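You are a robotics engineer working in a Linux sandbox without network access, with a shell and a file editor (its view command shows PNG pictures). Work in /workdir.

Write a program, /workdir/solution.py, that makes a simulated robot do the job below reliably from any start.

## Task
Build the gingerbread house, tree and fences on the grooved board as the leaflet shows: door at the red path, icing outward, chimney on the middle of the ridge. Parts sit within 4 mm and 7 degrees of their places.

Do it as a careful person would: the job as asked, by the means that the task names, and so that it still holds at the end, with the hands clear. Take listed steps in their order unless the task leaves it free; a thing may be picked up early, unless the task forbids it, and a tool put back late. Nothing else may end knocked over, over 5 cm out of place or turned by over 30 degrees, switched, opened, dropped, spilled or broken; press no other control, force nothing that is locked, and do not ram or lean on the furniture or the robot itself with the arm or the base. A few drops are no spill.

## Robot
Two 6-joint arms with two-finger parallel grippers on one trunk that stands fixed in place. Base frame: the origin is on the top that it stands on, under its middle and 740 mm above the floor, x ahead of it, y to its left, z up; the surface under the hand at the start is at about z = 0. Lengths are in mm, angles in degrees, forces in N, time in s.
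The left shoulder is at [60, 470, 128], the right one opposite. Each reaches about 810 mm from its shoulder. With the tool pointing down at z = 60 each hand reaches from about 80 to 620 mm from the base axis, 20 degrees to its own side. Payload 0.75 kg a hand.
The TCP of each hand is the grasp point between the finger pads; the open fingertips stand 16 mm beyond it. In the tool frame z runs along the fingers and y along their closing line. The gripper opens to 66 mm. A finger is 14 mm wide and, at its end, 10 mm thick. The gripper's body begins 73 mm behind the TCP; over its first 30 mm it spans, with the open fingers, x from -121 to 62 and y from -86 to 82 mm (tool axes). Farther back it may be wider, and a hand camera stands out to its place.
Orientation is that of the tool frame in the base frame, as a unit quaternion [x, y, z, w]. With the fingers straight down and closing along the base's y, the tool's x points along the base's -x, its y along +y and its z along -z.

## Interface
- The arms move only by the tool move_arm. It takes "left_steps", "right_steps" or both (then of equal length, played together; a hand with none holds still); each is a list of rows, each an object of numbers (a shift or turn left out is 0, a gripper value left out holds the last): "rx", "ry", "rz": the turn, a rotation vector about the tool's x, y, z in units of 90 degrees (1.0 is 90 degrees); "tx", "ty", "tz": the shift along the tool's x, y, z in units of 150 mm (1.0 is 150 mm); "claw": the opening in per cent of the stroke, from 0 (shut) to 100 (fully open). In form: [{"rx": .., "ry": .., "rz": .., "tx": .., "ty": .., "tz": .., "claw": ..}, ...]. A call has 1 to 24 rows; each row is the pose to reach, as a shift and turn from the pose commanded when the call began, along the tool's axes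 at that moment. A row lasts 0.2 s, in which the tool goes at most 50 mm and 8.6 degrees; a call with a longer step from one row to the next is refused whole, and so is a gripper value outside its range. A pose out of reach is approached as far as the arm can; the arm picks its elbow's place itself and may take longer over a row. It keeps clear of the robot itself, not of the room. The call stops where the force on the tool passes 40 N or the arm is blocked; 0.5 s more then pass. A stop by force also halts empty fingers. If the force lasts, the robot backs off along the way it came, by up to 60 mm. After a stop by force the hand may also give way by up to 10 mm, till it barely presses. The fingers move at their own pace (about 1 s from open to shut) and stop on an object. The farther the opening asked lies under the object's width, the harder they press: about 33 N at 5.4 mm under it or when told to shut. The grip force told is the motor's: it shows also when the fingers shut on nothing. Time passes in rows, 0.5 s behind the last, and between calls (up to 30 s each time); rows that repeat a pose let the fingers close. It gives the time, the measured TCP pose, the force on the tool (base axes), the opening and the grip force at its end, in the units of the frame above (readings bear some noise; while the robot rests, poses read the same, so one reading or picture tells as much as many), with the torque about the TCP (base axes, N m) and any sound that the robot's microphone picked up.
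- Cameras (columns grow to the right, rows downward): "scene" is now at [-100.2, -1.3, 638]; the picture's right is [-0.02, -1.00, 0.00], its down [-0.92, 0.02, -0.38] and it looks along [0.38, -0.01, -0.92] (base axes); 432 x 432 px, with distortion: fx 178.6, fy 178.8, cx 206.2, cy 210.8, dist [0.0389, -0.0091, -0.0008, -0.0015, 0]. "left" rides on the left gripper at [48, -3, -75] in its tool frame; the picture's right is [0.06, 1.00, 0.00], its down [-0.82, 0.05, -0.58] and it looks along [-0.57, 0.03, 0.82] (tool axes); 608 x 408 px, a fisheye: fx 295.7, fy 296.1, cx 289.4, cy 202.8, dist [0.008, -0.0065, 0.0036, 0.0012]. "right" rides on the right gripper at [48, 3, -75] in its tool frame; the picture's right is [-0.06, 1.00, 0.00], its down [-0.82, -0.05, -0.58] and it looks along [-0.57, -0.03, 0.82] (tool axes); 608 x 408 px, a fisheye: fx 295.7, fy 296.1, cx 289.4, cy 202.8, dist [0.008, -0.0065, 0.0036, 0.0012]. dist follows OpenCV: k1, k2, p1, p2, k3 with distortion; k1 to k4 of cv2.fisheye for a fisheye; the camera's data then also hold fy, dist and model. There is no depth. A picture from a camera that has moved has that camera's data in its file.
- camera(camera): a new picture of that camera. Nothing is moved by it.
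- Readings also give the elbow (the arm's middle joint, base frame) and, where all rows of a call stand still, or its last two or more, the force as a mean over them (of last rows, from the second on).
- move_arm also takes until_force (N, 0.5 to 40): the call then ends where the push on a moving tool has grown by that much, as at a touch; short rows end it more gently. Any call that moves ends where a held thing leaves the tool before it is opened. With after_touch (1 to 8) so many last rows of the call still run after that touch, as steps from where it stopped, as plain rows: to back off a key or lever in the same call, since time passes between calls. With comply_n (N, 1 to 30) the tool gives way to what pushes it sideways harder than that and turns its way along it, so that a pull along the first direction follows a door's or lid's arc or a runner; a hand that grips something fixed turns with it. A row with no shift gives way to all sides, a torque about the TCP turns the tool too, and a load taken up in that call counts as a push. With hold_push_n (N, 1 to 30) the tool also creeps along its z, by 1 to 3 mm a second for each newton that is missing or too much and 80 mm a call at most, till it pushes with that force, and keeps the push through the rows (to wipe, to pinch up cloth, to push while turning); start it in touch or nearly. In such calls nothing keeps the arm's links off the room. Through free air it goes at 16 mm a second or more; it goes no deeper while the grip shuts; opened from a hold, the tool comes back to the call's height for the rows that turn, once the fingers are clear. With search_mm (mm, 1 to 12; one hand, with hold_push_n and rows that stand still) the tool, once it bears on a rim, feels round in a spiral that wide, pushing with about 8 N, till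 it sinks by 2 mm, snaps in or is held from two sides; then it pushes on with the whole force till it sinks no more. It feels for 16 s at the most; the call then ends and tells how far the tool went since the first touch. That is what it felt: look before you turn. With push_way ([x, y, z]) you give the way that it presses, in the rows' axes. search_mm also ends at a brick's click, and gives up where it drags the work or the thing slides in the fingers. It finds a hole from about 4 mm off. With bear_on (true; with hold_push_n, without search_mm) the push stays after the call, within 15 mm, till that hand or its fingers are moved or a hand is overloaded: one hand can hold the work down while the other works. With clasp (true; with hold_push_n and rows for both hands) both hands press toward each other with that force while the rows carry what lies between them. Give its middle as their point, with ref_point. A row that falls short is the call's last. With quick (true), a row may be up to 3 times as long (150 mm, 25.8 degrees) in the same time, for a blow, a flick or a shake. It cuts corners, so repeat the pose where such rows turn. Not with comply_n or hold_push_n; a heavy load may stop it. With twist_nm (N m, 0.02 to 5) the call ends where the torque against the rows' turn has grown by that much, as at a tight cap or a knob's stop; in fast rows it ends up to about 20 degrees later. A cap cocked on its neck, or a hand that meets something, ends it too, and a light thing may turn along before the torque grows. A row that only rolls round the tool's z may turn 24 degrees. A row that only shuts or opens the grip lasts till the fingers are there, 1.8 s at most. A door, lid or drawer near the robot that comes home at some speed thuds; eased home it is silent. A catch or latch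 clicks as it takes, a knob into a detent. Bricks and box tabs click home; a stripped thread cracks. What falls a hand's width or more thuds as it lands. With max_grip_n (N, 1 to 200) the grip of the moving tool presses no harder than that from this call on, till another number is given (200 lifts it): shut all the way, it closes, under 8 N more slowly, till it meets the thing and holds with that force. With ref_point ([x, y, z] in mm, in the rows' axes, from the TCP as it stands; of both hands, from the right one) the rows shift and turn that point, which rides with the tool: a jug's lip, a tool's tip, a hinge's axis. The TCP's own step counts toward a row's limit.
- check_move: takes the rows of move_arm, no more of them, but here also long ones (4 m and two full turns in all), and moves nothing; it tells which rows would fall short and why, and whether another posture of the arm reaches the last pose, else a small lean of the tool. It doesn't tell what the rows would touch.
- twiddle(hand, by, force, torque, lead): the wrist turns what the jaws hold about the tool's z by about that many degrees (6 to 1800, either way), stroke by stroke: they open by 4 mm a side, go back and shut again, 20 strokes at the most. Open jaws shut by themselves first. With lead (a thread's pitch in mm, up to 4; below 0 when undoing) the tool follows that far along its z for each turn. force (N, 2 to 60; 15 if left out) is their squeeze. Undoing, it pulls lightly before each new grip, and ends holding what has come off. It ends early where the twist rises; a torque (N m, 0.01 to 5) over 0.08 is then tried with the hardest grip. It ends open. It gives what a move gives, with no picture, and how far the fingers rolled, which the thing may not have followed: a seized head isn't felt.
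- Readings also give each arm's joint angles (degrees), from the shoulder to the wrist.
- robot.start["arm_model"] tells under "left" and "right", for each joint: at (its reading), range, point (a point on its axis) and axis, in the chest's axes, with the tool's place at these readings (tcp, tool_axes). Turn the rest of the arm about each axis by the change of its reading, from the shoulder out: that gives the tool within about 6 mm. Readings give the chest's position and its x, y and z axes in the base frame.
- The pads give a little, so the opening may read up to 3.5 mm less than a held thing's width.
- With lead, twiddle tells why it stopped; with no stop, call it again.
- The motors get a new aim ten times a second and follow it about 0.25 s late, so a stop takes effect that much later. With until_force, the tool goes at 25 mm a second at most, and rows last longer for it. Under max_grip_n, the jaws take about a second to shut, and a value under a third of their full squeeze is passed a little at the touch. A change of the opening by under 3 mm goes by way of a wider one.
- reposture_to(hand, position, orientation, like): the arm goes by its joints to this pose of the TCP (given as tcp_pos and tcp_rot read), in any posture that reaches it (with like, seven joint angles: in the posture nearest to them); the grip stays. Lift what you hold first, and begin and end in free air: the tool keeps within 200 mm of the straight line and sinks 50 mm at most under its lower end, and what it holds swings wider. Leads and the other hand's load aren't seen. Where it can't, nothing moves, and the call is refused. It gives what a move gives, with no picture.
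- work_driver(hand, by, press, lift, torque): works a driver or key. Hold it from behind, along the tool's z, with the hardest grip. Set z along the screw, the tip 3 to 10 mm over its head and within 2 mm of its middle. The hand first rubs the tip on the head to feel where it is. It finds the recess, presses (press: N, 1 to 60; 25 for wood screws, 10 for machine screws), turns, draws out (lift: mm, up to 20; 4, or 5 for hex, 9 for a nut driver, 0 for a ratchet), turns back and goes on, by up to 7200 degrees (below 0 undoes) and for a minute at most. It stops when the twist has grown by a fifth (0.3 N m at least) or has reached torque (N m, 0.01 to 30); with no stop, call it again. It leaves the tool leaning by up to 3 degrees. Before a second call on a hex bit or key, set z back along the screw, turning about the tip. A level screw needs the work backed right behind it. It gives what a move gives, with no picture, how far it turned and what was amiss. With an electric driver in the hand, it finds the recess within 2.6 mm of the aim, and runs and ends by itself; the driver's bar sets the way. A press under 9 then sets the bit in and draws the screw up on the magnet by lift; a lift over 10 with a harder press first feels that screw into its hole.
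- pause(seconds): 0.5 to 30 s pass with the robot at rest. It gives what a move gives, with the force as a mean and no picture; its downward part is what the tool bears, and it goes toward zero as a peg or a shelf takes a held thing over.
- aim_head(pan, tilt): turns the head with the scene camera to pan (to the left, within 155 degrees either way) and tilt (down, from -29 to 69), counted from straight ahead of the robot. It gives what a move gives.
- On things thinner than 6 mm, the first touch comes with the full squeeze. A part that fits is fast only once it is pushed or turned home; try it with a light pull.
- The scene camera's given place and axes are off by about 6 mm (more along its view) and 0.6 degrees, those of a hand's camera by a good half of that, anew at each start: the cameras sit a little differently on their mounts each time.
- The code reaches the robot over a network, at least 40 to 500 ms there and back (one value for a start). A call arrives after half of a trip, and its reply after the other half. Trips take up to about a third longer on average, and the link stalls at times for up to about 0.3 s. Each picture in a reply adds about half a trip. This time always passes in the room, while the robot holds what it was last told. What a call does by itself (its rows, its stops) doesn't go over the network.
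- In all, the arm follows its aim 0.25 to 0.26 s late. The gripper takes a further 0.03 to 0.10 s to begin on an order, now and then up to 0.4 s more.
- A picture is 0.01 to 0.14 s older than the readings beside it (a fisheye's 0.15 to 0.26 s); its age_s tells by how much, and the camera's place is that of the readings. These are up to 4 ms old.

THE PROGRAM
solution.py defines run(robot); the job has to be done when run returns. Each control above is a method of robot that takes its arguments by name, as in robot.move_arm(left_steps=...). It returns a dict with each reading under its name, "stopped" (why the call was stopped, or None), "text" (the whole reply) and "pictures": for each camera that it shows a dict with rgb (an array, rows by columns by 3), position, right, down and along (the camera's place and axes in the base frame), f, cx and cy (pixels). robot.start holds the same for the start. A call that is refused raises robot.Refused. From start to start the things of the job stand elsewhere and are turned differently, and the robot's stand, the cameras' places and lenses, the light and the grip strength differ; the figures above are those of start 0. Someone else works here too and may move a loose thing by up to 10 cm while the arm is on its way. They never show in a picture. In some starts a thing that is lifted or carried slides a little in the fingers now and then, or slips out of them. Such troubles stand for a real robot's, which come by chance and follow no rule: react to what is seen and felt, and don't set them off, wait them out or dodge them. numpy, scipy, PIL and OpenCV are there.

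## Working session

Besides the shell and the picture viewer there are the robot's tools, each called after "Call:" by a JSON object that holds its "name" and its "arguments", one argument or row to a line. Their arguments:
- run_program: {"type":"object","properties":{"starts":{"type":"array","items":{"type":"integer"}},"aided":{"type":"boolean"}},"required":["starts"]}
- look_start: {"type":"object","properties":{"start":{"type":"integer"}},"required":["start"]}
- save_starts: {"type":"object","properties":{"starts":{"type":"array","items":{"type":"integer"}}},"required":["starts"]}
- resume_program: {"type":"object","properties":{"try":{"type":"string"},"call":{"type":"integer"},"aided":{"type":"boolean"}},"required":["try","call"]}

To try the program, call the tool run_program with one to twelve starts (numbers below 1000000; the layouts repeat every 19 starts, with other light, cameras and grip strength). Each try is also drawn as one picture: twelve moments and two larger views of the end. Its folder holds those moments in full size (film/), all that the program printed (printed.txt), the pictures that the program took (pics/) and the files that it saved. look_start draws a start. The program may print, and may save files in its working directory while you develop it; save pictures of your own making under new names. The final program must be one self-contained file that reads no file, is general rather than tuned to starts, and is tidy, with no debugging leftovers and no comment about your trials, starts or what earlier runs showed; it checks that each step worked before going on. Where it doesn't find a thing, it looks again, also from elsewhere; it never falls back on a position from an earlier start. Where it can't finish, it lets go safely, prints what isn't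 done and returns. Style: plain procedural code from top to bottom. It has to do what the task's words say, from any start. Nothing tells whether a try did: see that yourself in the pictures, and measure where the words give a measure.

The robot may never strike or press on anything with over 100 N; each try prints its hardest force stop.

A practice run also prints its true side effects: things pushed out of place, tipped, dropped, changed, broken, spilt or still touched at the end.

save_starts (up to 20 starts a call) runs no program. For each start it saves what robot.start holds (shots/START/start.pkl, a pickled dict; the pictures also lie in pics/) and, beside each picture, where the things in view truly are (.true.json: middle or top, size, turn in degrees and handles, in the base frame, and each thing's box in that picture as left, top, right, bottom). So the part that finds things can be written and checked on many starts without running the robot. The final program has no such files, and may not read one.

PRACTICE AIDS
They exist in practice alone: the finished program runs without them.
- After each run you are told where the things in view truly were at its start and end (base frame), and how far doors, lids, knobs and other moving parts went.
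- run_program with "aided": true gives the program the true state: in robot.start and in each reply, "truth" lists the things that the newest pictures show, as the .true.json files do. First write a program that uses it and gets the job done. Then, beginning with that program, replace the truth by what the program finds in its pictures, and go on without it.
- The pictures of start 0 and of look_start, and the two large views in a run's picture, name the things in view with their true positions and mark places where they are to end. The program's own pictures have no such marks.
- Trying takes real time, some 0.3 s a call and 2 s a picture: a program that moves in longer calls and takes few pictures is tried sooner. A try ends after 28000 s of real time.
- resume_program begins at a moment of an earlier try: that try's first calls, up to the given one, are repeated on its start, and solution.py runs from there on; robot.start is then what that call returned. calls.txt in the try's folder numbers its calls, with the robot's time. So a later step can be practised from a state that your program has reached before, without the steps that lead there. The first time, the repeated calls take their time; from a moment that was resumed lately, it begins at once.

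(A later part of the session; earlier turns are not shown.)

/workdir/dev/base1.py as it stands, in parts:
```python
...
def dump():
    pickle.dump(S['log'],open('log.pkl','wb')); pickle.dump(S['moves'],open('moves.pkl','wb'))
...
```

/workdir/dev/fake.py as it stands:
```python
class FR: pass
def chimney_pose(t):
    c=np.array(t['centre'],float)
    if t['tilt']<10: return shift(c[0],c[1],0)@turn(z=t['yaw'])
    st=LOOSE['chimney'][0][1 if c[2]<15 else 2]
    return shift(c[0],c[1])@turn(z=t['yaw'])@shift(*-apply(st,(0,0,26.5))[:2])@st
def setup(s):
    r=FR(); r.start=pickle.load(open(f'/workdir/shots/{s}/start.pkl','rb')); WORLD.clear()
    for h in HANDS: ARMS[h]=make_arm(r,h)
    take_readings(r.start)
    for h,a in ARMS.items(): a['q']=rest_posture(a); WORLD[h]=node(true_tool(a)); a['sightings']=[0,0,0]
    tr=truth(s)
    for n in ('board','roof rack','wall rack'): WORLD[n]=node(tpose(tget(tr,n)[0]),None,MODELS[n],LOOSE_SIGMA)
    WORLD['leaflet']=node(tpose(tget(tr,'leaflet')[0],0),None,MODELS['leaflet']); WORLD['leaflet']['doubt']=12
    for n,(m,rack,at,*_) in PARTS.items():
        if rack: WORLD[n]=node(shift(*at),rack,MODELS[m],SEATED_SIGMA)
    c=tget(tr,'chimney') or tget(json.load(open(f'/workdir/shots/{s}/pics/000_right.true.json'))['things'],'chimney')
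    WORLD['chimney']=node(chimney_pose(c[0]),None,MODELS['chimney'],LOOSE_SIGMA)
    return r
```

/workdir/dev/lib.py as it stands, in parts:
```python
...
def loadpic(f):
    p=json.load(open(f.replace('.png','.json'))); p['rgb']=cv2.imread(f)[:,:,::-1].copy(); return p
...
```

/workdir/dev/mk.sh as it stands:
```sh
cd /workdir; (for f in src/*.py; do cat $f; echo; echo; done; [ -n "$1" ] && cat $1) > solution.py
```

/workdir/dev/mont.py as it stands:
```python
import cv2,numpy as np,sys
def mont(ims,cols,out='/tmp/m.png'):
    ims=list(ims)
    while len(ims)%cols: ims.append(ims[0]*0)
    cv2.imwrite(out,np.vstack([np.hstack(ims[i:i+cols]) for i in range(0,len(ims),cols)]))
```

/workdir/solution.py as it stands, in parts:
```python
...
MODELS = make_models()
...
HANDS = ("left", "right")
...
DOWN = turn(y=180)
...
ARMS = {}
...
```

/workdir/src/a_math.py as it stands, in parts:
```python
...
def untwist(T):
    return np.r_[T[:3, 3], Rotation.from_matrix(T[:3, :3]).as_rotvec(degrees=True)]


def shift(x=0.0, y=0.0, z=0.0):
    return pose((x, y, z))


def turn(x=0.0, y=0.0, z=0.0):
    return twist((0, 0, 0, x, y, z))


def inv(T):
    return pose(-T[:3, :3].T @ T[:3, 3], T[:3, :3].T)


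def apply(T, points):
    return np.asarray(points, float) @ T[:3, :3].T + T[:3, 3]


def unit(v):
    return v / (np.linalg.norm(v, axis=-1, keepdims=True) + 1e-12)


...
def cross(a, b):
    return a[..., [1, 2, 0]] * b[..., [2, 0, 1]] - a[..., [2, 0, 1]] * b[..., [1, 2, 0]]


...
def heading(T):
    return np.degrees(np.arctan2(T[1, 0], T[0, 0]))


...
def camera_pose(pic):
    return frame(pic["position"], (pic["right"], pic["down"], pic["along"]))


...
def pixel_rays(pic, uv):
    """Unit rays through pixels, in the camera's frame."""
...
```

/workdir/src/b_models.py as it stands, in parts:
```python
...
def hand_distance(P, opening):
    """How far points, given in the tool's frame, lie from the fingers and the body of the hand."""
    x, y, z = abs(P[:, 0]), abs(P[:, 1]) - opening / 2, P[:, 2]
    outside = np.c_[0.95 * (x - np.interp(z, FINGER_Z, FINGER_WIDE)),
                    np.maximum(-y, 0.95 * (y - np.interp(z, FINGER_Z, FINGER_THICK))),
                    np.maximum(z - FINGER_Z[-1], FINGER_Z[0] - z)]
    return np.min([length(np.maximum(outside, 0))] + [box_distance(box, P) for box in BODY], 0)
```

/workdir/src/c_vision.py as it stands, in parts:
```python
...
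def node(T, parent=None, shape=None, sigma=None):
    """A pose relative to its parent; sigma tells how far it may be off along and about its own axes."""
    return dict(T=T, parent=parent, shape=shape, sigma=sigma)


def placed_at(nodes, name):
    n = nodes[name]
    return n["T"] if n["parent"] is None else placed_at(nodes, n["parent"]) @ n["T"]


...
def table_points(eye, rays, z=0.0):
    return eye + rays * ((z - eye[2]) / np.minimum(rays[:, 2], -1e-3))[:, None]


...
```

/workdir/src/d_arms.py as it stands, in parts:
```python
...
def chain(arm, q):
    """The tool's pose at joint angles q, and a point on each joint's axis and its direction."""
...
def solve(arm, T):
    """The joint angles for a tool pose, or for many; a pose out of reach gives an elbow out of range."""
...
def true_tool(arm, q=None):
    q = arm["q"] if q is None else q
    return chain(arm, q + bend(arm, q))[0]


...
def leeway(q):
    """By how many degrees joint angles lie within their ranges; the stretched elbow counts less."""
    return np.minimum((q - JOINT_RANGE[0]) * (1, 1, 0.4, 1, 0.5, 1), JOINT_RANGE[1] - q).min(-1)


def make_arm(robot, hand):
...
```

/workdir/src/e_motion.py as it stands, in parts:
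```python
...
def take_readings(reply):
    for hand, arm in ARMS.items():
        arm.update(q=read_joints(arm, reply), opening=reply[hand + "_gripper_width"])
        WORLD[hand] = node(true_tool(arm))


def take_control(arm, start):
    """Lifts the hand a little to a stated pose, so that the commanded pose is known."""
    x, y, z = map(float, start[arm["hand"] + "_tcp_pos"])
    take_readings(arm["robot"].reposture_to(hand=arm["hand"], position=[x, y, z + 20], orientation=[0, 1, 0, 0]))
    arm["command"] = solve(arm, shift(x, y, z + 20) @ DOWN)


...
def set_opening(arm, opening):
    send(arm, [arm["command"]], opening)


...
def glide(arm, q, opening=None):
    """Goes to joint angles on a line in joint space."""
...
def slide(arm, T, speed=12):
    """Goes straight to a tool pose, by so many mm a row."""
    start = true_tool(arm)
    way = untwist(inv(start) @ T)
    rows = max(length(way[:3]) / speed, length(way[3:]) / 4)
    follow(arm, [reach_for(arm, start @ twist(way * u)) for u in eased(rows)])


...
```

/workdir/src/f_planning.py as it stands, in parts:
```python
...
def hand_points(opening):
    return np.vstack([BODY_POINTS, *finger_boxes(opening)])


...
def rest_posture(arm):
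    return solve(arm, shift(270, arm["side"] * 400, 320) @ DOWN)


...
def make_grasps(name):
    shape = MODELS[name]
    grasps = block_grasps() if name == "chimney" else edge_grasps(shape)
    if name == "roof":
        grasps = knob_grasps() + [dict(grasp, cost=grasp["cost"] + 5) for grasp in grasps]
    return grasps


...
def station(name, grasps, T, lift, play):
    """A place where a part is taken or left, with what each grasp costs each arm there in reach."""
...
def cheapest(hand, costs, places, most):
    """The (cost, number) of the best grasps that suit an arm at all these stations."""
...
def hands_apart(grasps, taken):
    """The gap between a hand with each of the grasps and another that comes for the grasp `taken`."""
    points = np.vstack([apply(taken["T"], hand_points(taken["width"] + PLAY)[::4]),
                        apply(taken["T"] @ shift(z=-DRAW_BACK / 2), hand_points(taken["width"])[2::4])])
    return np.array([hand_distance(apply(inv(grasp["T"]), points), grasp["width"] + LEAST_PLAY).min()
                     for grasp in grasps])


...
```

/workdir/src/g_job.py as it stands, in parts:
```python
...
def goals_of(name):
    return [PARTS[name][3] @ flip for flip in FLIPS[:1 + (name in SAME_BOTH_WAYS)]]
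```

```bash
cd /workdir && cat > /tmp/b.py <<'EOF'
exec(open('/workdir/dev/lib.py').read())
exec(open('/workdir/dev/fake.py').read())
G={m:make_grasps(m) for m in ('wall','fence')}
def tilt(g): return np.degrees(np.arctan2(g['T'][0,2],-g['T'][2,2]))
for s,target in ((3,'second wall'),(5,'second wall'),(7,'first wall'),(16,'second wall'),(6,'first wall'),(1,'first fence'),(4,'second fence'),(6,'first fence'),(17,'second fence')):
    setup(s); B=WORLD['board']['T']
    for name,(m,rack,at,goal,stages,sup) in PARTS.items():
        if name==target: break
        WORLD[name]=node(goals_of(name)[0],'board',MODELS[m],SEATED_SIGMA)
    g=G[m]; costs=np.array([x['cost'] for x in g])
    st=station(name,g,B@goal,stages[0],LEAST_PLAY); so=station(name,g,placed_at(WORLD,name),30,PLAY)
    print(s,name,'goal',(B@goal)[:3,3],'yaw %.0f'%heading(B@goal))
    for h in HANDS:
        r=cheapest(h,costs,[st],5); print('  ',h,'reach',np.isfinite(st['reach'][h]).sum(),[('%.1f'%c,'%.0f'%tilt(g[i]),g[i]['T'][[0,2],3].round().tolist(),int(g[i]['T'][0,0]>0)) for c,i in r])
        r=cheapest(h,costs,[so],500); print('     src',len(r),sorted({int(round(tilt(g[i]))) for c,i in r}))
EOF
OMP_NUM_THREADS=1 python3 /tmp/b.py
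```

```text
3 second wall goal [319.57 -72.03  20.  ] yaw -7
   left reach 252 []
     src 484 [-60, -45, -30, -20, -10, 0, 10, 20, 30, 45]
   right reach 678 [('1.1', '0', [-0.0, 43.0], 0), ('1.1', '0', [-0.0, 43.0], 1), ('1.1', '0', [-0.0, 51.0], 0), ('1.1', '0', [-0.0, 51.0], 1), ('1.6', '0', [-10.0, 51.0], 1)]
     src 14 [-45, -30]
5 second wall goal [320.8  -52.74  20.  ] yaw -4
   left reach 306 []
     src 484 [-45, -30, -20, -10, 0, 10, 20, 30, 45]
   right reach 636 [('1.2', '0', [-0.0, 43.0], 0), ('1.2', '0', [-0.0, 43.0], 1), ('1.2', '0', [-0.0, 51.0], 0), ('1.2', '0', [-0.0, 51.0], 1), ('1.6', '0', [-10.0, 51.0], 0)]
     src 27 [-45, -30]
7 first wall goal [ 253.43 -134.42   20.  ] yaw 1
   left reach 0 []
     src 500 [-45, -30, -20, -10, 0, 10, 20, 30, 45]
   right reach 732 [('1.1', '0', [-0.0, 51.0], 0), ('1.1', '0', [-0.0, 51.0], 1), ('1.1', '0', [-0.0, 43.0], 0), ('1.1', '0', [-0.0, 43.0], 1), ('1.6', '0', [10.0, 51.0], 0)]
     src 18 [-60, -45]
16 second wall goal [320.35 -47.84  20.  ] yaw 26
   left reach 0 []
     src 500 [-60, -45, -30, -20, -10, 0, 10, 20, 30, 45]
   right reach 525 [('1.2', '0', [-0.0, 43.0], 0), ('1.2', '0', [-0.0, 43.0], 1), ('1.2', '0', [-0.0, 51.0], 0), ('1.2', '0', [-0.0, 51.0], 1), ('1.6', '0', [-10.0, 51.0], 0)]
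     src 31 [-45, -30]
6 first wall goal [386.44 -55.82  20.  ] yaw 97
   left reach 226 []
     src 500 [-45, -30, -20, -10, 0, 10, 20, 30, 45]
   right reach 488 [('1.3', '0', [-0.0, 43.0], 0), ('1.3', '0', [-0.0, 43.0], 1), ('1.3', '0', [-0.0, 51.0], 0), ('1.3', '0', [-0.0, 51.0], 1), ('1.7', '10', [16.0, 51.0], 0)]
     src 17 [-45, -30]
1 first fence goal [367.28  49.21   6.  ] yaw -170
   left reach 336 [('1.4', '0', [-10.0, 38.0], 1), ('1.4', '0', [-10.0, 38.0], 0), ('1.6', '10', [8.0, 39.0], 0), ('1.6', '10', [8.0, 39.0], 1), ('1.7', '0', [-20.0, 38.0], 0)]
     src 0 []
   right reach 200 []
     src 204 [-45, -30, -20, -10, 0, 10, 20, 30, 45, 60]
4 second fence goal [163.96  -3.23   6.  ] yaw -98
   left reach 238 [('1.4', '0', [10.0, 38.0], 0), ('1.6', '0', [10.0, 38.0], 1), ('1.6', '-10', [-8.0, 39.0], 0), ('1.6', '0', [20.0, 36.0], 0), ('1.7', '-10', [12.0, 38.0], 0)]
     src 0 []
   right reach 103 [('1.4', '0', [10.0, 38.0], 1), ('1.6', '-10', [-8.0, 39.0], 1), ('1.6', '0', [20.0, 36.0], 1), ('1.6', '-10', [12.0, 38.0], 1), ('1.7', '0', [10.0, 44.0], 1)]
     src 112 [0, 10, 20, 30, 45, 60]
6 first fence goal [391.99  46.62   6.  ] yaw -173
   left reach 300 [('1.5', '0', [-10.0, 38.0], 0), ('1.5', '0', [-10.0, 38.0], 1), ('1.7', '10', [8.0, 39.0], 0), ('1.7', '10', [8.0, 39.0], 1), ('1.7', '0', [-20.0, 38.0], 0)]
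     src 0 []
   right reach 184 []
     src 190 [-45, -30, -20, -10, 0, 10, 20, 30, 45]
17 second fence goal [136.21 -47.13   6.  ] yaw -79
   left reach 85 [('1.4', '0', [10.0, 38.0], 0), ('1.7', '0', [20.0, 36.0], 0), ('1.7', '-10', [-8.0, 39.0], 0), ('1.8', '0', [10.0, 44.0], 0), ('2.0', '-10', [2.0, 39.0], 0)]
     src 0 []
   right reach 270 [('1.4', '0', [10.0, 38.0], 1), ('1.5', '0', [10.0, 38.0], 0), ('1.6', '-10', [-8.0, 39.0], 1), ('1.6', '0', [20.0, 36.0], 1), ('1.6', '-10', [-8.0, 39.0], 0)]
     src 82 [0, 10, 20, 30, 45]
```

```bash
cd /workdir && cat > /tmp/b.py <<'EOF'
exec(open('/workdir/dev/lib.py').read())
exec(open('/workdir/dev/fake.py').read())
G={m:make_grasps(m) for m in ('wall','fence')}
def tilt(g): return np.degrees(np.arctan2(g['T'][0,2],-g['T'][2,2]))
def d(g): return ('%.0f'%tilt(g),g['T'][[0,2],3].round().tolist(),int(g['T'][0,0]>0))
for s,target,gv,tk in ((3,'second wall','left','right'),(7,'first wall','left','right'),(6,'first wall','left','right'),(1,'first fence','right','left'),(4,'second fence','right','left'),(6,'first fence','right','left'),(17,'second fence','right','left')):
    setup(s); B=WORLD['board']['T']
    for name,(m,rack,at,goal,stages,sup) in PARTS.items():
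        if name==target: break
        WORLD[name]=node(goals_of(name)[0],'board',MODELS[m],SEATED_SIGMA)
    g=G[m]; costs=np.array([x['cost'] for x in g])
    st=station(name,g,B@goal,stages[0],LEAST_PLAY); so=station(name,g,placed_at(WORLD,name),30,PLAY)
    print(s,name)
    e=cheapest(tk,costs,[st],500); b=[g[i] for c,i in cheapest(gv,costs,[so],900) if abs(tilt(g[i]))>25]
    res=[]
    for c,j in e:
        a=hands_apart(b,g[j]); res.append((a.max(),c,d(g[j]),d(b[a.argmax()])))
    print(len(e),len(b))
    for r in sorted(res,key=lambda r:-r[0])[:4]: print('   %.1f cost %.1f'%r[:2],r[2:])
EOF
OMP_NUM_THREADS=1 python3 /tmp/b.py
```

```text
3 second wall
32 138
   12.8 cost 1.6 (('0', [-10.0, 51.0], 1), ('-45', [62.0, 45.0], 1))
   9.1 cost 2.0 (('0', [-10.0, 57.0], 1), ('-45', [57.0, 54.0], 1))
   8.3 cost 1.8 (('10', [5.0, 57.0], 1), ('-45', [57.0, 54.0], 1))
   7.3 cost 1.6 (('10', [17.0, 43.0], 1), ('-45', [62.0, 45.0], 1))
7 first wall
32 204
   14.5 cost 1.8 (('10', [5.0, 57.0], 0), ('-45', [58.0, 41.0], 0))
   14.3 cost 2.9 (('20', [21.0, 56.0], 0), ('-45', [62.0, 45.0], 0))
   12.8 cost 1.6 (('0', [-10.0, 51.0], 1), ('-45', [62.0, 45.0], 1))
   9.5 cost 2.0 (('0', [-10.0, 57.0], 1), ('-45', [62.0, 45.0], 0))
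6 first wall
31 190
   16.7 cost 2.7 (('-10', [-5.0, 57.0], 1), ('45', [-52.0, 35.0], 1))
   12.8 cost 1.8 (('0', [10.0, 51.0], 0), ('45', [-62.0, 45.0], 0))
   9.5 cost 2.3 (('0', [10.0, 57.0], 0), ('45', [-62.0, 45.0], 1))
   9.3 cost 2.5 (('-10', [-15.0, 56.0], 1), ('45', [-62.0, 45.0], 1))
1 first fence
68 76
   27.6 cost 3.1 (('20', [-28.0, 45.0], 0), ('-45', [34.0, 31.0], 0))
   24.8 cost 3.1 (('20', [-28.0, 45.0], 1), ('-45', [34.0, 31.0], 0))
   22.2 cost 2.6 (('20', [-26.0, 39.0], 1), ('-45', [34.0, 31.0], 0))
   21.7 cost 2.6 (('20', [-26.0, 39.0], 0), ('-45', [34.0, 31.0], 0))
4 second fence
54 56
   29.0 cost 3.0 (('-20', [24.0, 32.0], 0), ('45', [-30.0, 41.0], 0))
   19.9 cost 2.0 (('-20', [14.0, 35.0], 0), ('45', [-30.0, 41.0], 0))
   19.7 cost 2.5 (('-20', [16.0, 41.0], 1), ('45', [-34.0, 31.0], 1))
   17.4 cost 2.5 (('-20', [16.0, 41.0], 0), ('45', [-30.0, 41.0], 0))
6 first fence
40 62
   0.0 cost 1.5 (('0', [-10.0, 38.0], 0), ('30', [-8.0, 39.0], 0))
   0.0 cost 1.5 (('0', [-10.0, 38.0], 1), ('30', [-8.0, 39.0], 0))
   0.0 cost 1.7 (('10', [8.0, 39.0], 0), ('30', [-8.0, 39.0], 0))
   0.0 cost 1.7 (('10', [8.0, 39.0], 1), ('30', [-8.0, 39.0], 0))
17 second fence
15 34
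   0.0 cost 2.2 (('-10', [12.0, 38.0], 0), ('45', [-30.0, 41.0], 1))
   0.0 cost 2.7 (('-10', [13.0, 44.0], 0), ('45', [-30.0, 41.0], 1))
   0.0 cost 1.4 (('0', [10.0, 38.0], 0), ('30', [-8.0, 39.0], 1))
   0.0 cost 1.7 (('0', [20.0, 36.0], 0), ('30', [-8.0, 39.0], 1))
```

```bash
cd /workdir && cat > dev/exp8.py <<'EOF'
def run(robot):
    import pickle,time
    for h in HANDS: ARMS[h]=make_arm(robot,h)
    take_readings(robot.start)
    L,R=ARMS['left'],ARMS['right']
    for a in (L,R): take_control(a,robot.start)
    log=[]
    for a in (L,R):
        T=true_tool(a); slide(a,shift(z=100)@T,30)
    for a in (R,L): glide(a,rest_posture(a))
    pics=[robot.camera(camera='scene')['pictures']['scene']]
    P=shift(300,0,280)@turn(z=90)
    rng=np.random.default_rng(0)
    for flip in (0,1):
        TL=P@turn(y=45)@DOWN@FLIPS[flip]
        if leeway(solve(L,TL))<0: 
            print('skip',solve(L,TL)); TL=P@turn(z=20)@turn(y=45)@DOWN@FLIPS[flip]; 
        q=solve(L,TL); print(flip,q.round())
        if leeway(q)<0: continue
        glide(L,q,10); set_opening(L,10)
        TL=chain(L,L['q'])[0]
        glide(R,solve(R,shift(300,-220,300)@DOWN),26)
        for k in range(45):
            for _ in range(3000):
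                TR=P@shift(-rng.uniform(0,130),0,rng.uniform(-30,20))@turn(y=rng.uniform(-60,15))@DOWN@FLIPS[rng.integers(2)]
                d=hand_distance(apply(inv(TL)@TR,hand_points(26)),10).min()
                if leeway(solve(R,TR))>3 and abs(d-k*1.0)<1.5: break
            row=dict(zip(ROW_KEYS,(untwist(inv(chain(R,R['command'])[0])@TR)/ROW_UNITS).tolist()))
            try: r=robot.check_move(right_steps=[row]); t=r['text']
            except robot.Refused as e: t='REF '+str(e)
            log.append((flip,d,TL,TR,t))
        glide(R,rest_posture(R)); glide(L,rest_posture(L))
    pickle.dump(log,open('log.pkl','wb'))
EOF
sh dev/mk.sh dev/exp8.py
```

```text
(no output)
```

Call:
{"name": "run_program", "arguments": {
  "starts": [0],
  "aided": true
}}

```text
start 0: the program crashed; ended at 4 s after 3 calls; force stops 0; side effects: none; picture: runs/008_start0/film.png
truly, at the start (base frame, mm): grooved white board middle [268.0, -4.0, 10.0], turned -92.0 degrees; gingerbread gable with the door middle [286.0, 284.0, 76.0], turned -82.0 degrees; gingerbread gable with the window middle [342.0, 292.0, 76.0], turned -82.0 degrees; gingerbread side wall middle [175.0, 268.0, 34.0], turned -82.0 degrees; gingerbread roof panel middle [299.0, -256.0, 53.0], turned -90.0 degrees; gingerbread fence middle [198.0, -234.0, 31.0], turned -90.0 degrees; gingerbread side wall middle [231.0, 276.0, 34.0], turned -82.0 degrees; gingerbread roof panel middle [361.0, -257.0, 53.0], turned -90.0 degrees; gingerbread fence middle [197.0, -333.0, 31.0], turned -90.0 degrees; lower half of the tree middle [248.0, -234.0, 41.0], turned -90.0 degrees; upper half of the tree middle [247.0, -334.0, 53.0], turned -90.0 degrees; gingerbread chimney middle [356.0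, -421.0, 12.0], turned -152.0 degrees; wall rack middle [258.0, 280.0, 9.0], turned -82.0 degrees; green staff t-shirt middle [507.0, 143.0, 44.0]; roof rack middle [282.0, -284.0, 9.0], turned -90.0 degrees; gingerbread house leaflet middle [548.0, -319.0, 133.0], turned -91.0 degrees
truly, at the end (base frame, mm): grooved white board middle [268.0, -4.0, 10.0], turned -92.0 degrees; gingerbread gable with the door middle [286.0, 284.0, 76.0], turned -82.0 degrees; gingerbread gable with the window middle [342.0, 292.0, 76.0], turned -82.0 degrees; gingerbread side wall middle [175.0, 268.0, 34.0], turned -82.0 degrees; gingerbread roof panel middle [299.0, -256.0, 53.0], turned -90.0 degrees; gingerbread fence middle [198.0, -234.0, 31.0], turned -90.0 degrees; gingerbread side wall middle [231.0, 276.0, 34.0], turned -82.0 degrees; gingerbread roof panel middle [361.0, -257.0, 53.0], turned -90.0 degrees; gingerbread fence middle [197.0, -333.0, 31.0], turned -90.0 degrees; lower half of the tree middle [248.0, -234.0, 41.0], turned -90.0 degrees; upper half of the tree middle [247.0, -334.0, 53.0], turned -90.0 degrees; gingerbread chimney middle [356.0, -421.0, 12.0], turned -152.0 degrees; roof rack middle [282.0, -284.0, 9.0], turned -90.0 degrees; green staff t-shirt middle [507.0, 143.0, 44.0]; wall rack middle [258.0, 280.0, 9.0], turned -82.0 degrees; gingerbread house leaflet middle [548.0, -319.0, 133.0], turned -91.0 degrees
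Traceback (most recent call last):
  File "solution.py", line 1237, in run
    T=true_tool(a); slide(a,shift(z=100)@T,30)
                    ~~~~~^^^^^^^^^^^^^^^^^^^^^
  File "solution.py", line 806, in slide
    follow(arm, [reach_for(arm, start @ twist(way * u)) for u in eased(rows)])
                 ~~~~~~~~~^^^^^^^^^^^^^^^^^^^^^^^^^^^^^
  File "solution.py", line 797, in reach_for
    raise Trouble(f"a pose is out of the {arm['hand']} arm's reach")
<run_path>.Trouble: a pose is out of the right arm's reach
```

```bash
cd /workdir && python3 - <<'EOF'
s=open('dev/exp8.py').read()
s=s.replace("""    for a in (L,R):
        T=true_tool(a); slide(a,shift(z=100)@T,30)
""","")
open('dev/exp8.py','w').write(s)
EOF
sh dev/mk.sh dev/exp8.py; python3 - <<'EOF'
exec(open('/workdir/dev/lib.py').read())
for s in range(19):
    st=pickle.load(open(f'/workdir/shots/{s}/start.pkl','rb')); print(s,st['left_tcp_pos'],st['right_tcp_pos'],st['head pan, tilt'] if 'head pan, tilt' in st else '')
EOF
```

```text
0 [406.0, 368.6, 215.5] [285.8, -40.9, 213.4] [-1.2, 67.5]
1 [352.6, 223.4, 245.1] [335.8, -107.7, 215.1] [-7.1, 60.5]
2 [329.1, 257.8, 280.9] [341.7, -87.1, 214.9] [-2.3, 58.0]
3 [363.9, 204.1, 215.0] [324.1, -138.1, 214.5] [-4.6, 55.3]
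4 [394.2, 341.9, 267.6] [286.1, -37.0, 237.2] [-3.0, 68.8]
5 [378.4, 175.0, 214.6] [328.2, -130.1, 214.4] [-7.7, 67.3]
6 [360.7, 209.0, 216.4] [319.4, -150.8, 267.5] [-4.2, 56.8]
7 [312.4, 165.4, 252.6] [280.5, -69.2, 247.7] [-3.1, 57.6]
8 [343.8, 237.2, 239.3] [288.3, -14.0, 214.3] [-3.3, 64.4]
9 [338.3, 244.6, 258.3] [347.1, -62.8, 214.4] [-0.6, 68.1]
10 [315.9, 273.9, 274.8] [351.8, -32.1, 214.2] [-0.3, 59.3]
11 [321.2, 268.0, 271.5] [284.4, -49.8, 214.6] [-0.6, 68.8]
12 [324.6, 136.9, 215.7] [322.3, -143.6, 215.8] [-7.6, 63.1]
13 [302.2, 182.8, 244.0] [345.0, -73.4, 214.9] [-3.3, 60.5]
14 [320.2, 147.1, 216.3] [336.1, -107.6, 215.0] [-1.1, 56.7]
15 [307.6, 173.8, 243.5] [343.7, -82.3, 249.2] [-1.9, 60.1]
16 [360.7, 210.1, 216.0] [319.6, -148.1, 215.8] [-5.0, 51.4]
17 [309.5, 281.8, 307.8] [347.0, -57.9, 212.6] [-4.0, 63.4]
18 [373.7, 184.3, 215.6] [329.8, -123.3, 215.7] [-8.7, 58.8]
```

Call:
{"name": "run_program", "arguments": {
  "starts": [0],
  "aided": true
}}

```text
start 0: the program ran to its end; ended at 62 s after 105 calls; force stops 0; side effects: none; picture: runs/009_start0/film.png
truly, at the start (base frame, mm): grooved white board middle [268.0, -4.0, 10.0], turned -92.0 degrees; gingerbread gable with the door middle [286.0, 284.0, 76.0], turned -82.0 degrees; gingerbread gable with the window middle [342.0, 292.0, 76.0], turned -82.0 degrees; gingerbread side wall middle [175.0, 268.0, 34.0], turned -82.0 degrees; gingerbread roof panel middle [299.0, -256.0, 53.0], turned -90.0 degrees; gingerbread fence middle [198.0, -234.0, 31.0], turned -90.0 degrees; gingerbread side wall middle [231.0, 276.0, 34.0], turned -82.0 degrees; gingerbread roof panel middle [361.0, -257.0, 53.0], turned -90.0 degrees; gingerbread fence middle [197.0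, -333.0, 31.0], turned -90.0 degrees; lower half of the tree middle [248.0, -234.0, 41.0], turned -90.0 degrees; upper half of the tree middle [247.0, -334.0, 53.0], turned -90.0 degrees; gingerbread chimney middle [356.0, -421.0, 12.0], turned -152.0 degrees; wall rack middle [258.0, 280.0, 9.0], turned -82.0 degrees; green staff t-shirt middle [507.0, 143.0, 44.0]; roof rack middle [282.0, -284.0, 9.0], turned -90.0 degrees; gingerbread house leaflet middle [548.0, -319.0, 133.0], turned -91.0 degrees
truly, at the end (base frame, mm): grooved white board middle [268.0, -4.0, 10.0], turned -92.0 degrees; gingerbread gable with the door middle [286.0, 284.0, 76.0], turned -82.0 degrees; gingerbread gable with the window middle [342.0, 292.0, 76.0], turned -82.0 degrees; gingerbread side wall middle [175.0, 268.0, 34.0], turned -82.0 degrees; gingerbread roof panel middle [299.0, -256.0, 53.0], turned -90.0 degrees; gingerbread fence middle [198.0, -234.0, 31.0], turned -90.0 degrees; gingerbread side wall middle [231.0, 276.0, 34.0], turned -82.0 degrees; gingerbread roof panel middle [361.0, -257.0, 53.0], turned -90.0 degrees; gingerbread fence middle [197.0, -333.0, 31.0], turned -90.0 degrees; lower half of the tree middle [248.0, -234.0, 41.0], turned -90.0 degrees; upper half of the tree middle [247.0, -334.0, 53.0], turned -90.0 degrees; gingerbread chimney middle [356.0, -421.0, 12.0], turned -152.0 degrees; roof rack middle [282.0, -284.0, 9.0], turned -90.0 degrees; wall rack middle [258.0, 280.0, 9.0], turned -82.0 degrees; gingerbread house leaflet middle [548.0, -319.0, 133.0], turned -91.0 degrees; green staff t-shirt middle [507.0, 143.0, 44.0]
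0 [ 54.   9.  79.  30.  56. 135.]
1 [ 54.   9.  79.  30.  56. -45.]
```

```bash
cd /workdir && python3 - <<'EOF'
import pickle
log=pickle.load(open('runs/009_start0/log.pkl','rb'))
print(log[0][4]); print(log[44][4])
for f,d,TL,TR,t in log: print(f,'%.0f'%d,t[:110].replace('\n',' '))
EOF
```

```text
every row is in reach
every row is in reach
0 0 every row is in reach
0 0 every row is in reach
0 3 every row is in reach
0 4 every row is in reach
0 3 every row is in reach
0 5 every row is in reach
0 5 every row is in reach
0 7 every row is in reach
0 8 every row is in reach
0 10 every row is in reach
0 9 every row is in reach
0 12 every row is in reach
0 11 every row is in reach
0 13 every row is in reach
0 14 every row is in reach
0 14 every row is in reach
0 17 every row is in reach
0 16 every row is in reach
0 18 every row is in reach
0 18 every row is in reach
0 20 every row is in reach
0 20 every row is in reach
0 22 every row is in reach
0 22 every row is in reach
0 23 every row is in reach
0 24 every row is in reach
0 25 every row is in reach
0 26 every row is in reach
0 28 every row is in reach
0 29 every row is in reach
0 29 every row is in reach
0 30 every row is in reach
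0 32 every row is in reach
0 32 every row is in reach
0 33 every row is in reach
0 36 every row is in reach
0 37 every row is in reach
0 36 every row is in reach
0 38 every row is in reach
0 38 every row is in reach
0 39 every row is in reach
0 40 every row is in reach
0 42 every row is in reach
0 43 every row is in reach
0 45 every row is in reach
1 0 every row is in reach
1 0 every row is in reach
1 1 every row is in reach
1 3 every row is in reach
1 5 every row is in reach
1 4 every row is in reach
1 6 every row is in reach
1 7 every row is in reach
1 7 every row is in reach
1 8 every row is in reach
1 11 every row is in reach
1 12 every row is in reach
1 11 every row is in reach
1 13 every row is in reach
1 14 every row is in reach
1 16 every row is in reach
1 15 every row is in reach
1 18 every row is in reach
1 17 every row is in reach
1 18 every row is in reach
1 19 every row is in reach
1 20 every row is in reach
1 23 every row is in reach
1 24 every row is in reach
1 25 every row is in reach
1 25 every row is in reach
1 25 every row is in reach
1 28 every row is in reach
1 28 every row is in reach
1 28 every row is in reach
1 31 every row is in reach
1 32 every row is in reach
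1 31 every row is in reach
1 34 every row is in reach
1 34 every row is in reach
1 35 every row is in reach
1 36 every row is in reach
1 36 every row is in reach
1 37 every row is in reach
1 40 every row is in reach
1 41 every row is in reach
1 40 every row is in reach
1 42 every row is in reach
1 43 every row is in reach
1 44 every row is in reach
```

View /workdir/runs/009_start0/film.png

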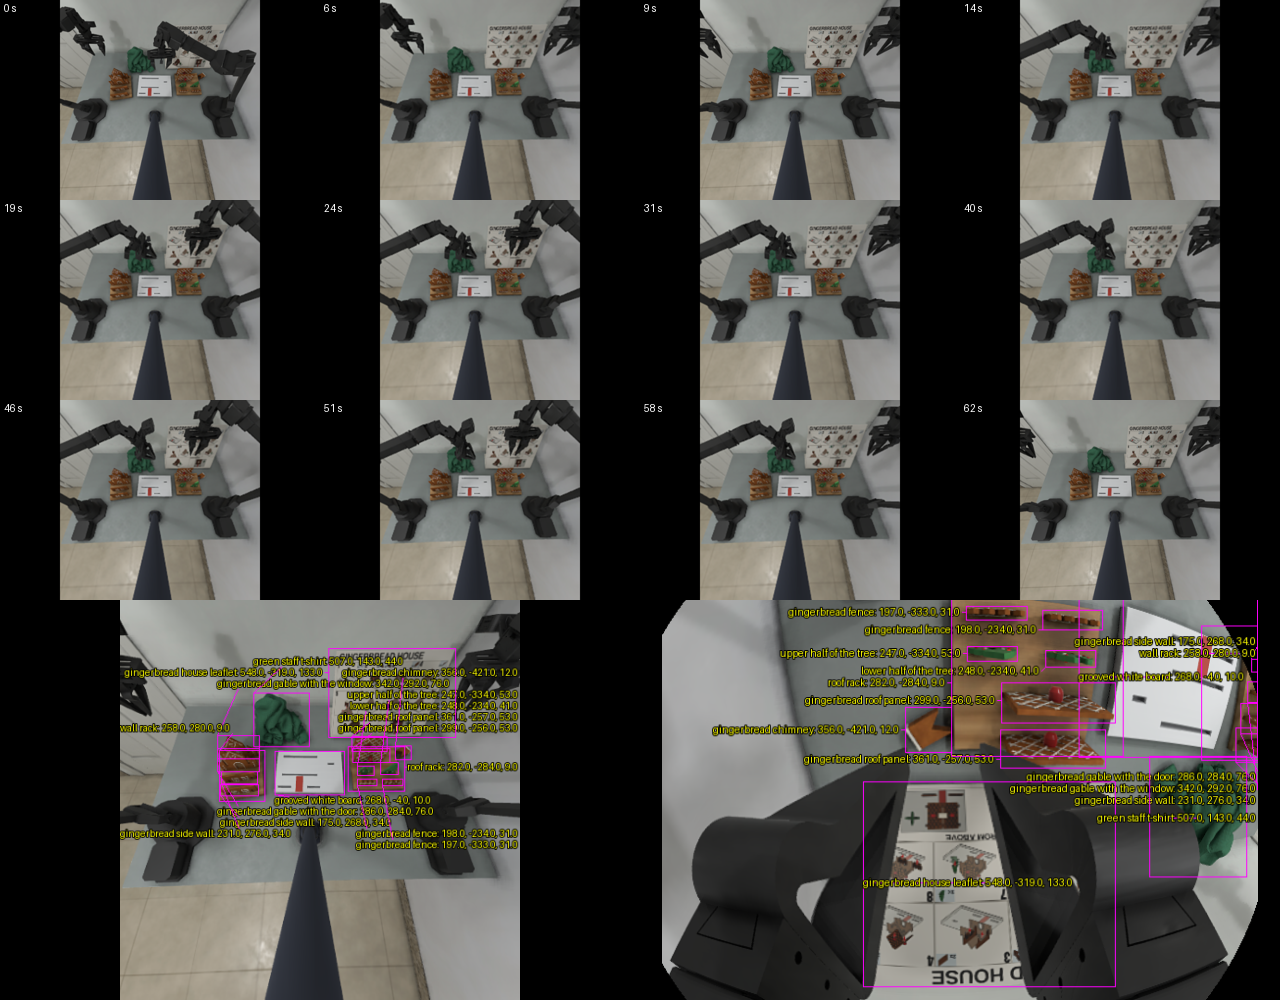

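```bash
cd /workdir && ls runs/009_start0/pics && python3 - <<'EOF'
exec(open('/workdir/dev/lib.py').read())
f=sorted(glob.glob('runs/009_start0/pics/*scene.png'))[-1]
p=loadpic(f); C=camera_pose(p)
im=cv2.resize(p['rgb'][:,:,::-1].copy(),None,fx=2.2,fy=2.2,interpolation=cv2.INTER_CUBIC); im=(255*(im/255.)**.7).astype('u1')
rgb=p['rgb'].astype(float)
E=[]
for v in (265,280,300,330,360,390,425):
    row=rgb[v]; m=np.flatnonzero((row.mean(1)<75)&(row[:,2]>row[:,0])&(abs(np.arange(432)-205)<70)); print(v,m.min(),m.max())
    E+=[(m.min()-.5,v),(m.max()+.5,v)]
R=pixel_rays(p,np.array(E))@C[:3,:3].T
def miss(x,r):
    a=np.array([x[0],x[1],0]); d=unit(np.array([x[2],x[3],1])); n=unit(cross(R,d)); return abs(n@(a-C[:3,3]))-r
for r in (15,20,25,30):
    o=least_squares(miss,[0,0,-.2,0],args=(r,)); print(r,o.x,o.cost)
for uv in ((205,244),(205,250),(192,258),(218,258)):
    print(uv,table_points(C[:3,3],pixel_rays(p,np.array([uv],float))@C[:3,:3].T))
cv2.imwrite('/tmp/m.png',im)
EOF
```

```text
000_left.json
000_left.png
000_right.json
000_right.png
000_scene.json
000_scene.png
006_scene.json
006_scene.png
265 196 212
280 192 214
300 188 218
330 181 222
360 174 227
390 167 232
425 158 238
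15 [37.77  1.08 -0.34  0.  ] 0.45482864314355115
20 [10.5   2.52 -0.34  0.  ] 0.8085842544773595
25 [-16.77   3.96  -0.34   0.  ] 1.2634128976208472
30 [-44.04   5.4   -0.34   0.  ] 1.8193145725740472
(205, 244) [[35.56  0.06  0.  ]]
(205, 250) [[14.3   0.47  0.  ]]
(192, 258) [[-12.15  46.17   0.  ]]
(218, 258) [[-14.11 -44.2    0.  ]]
```

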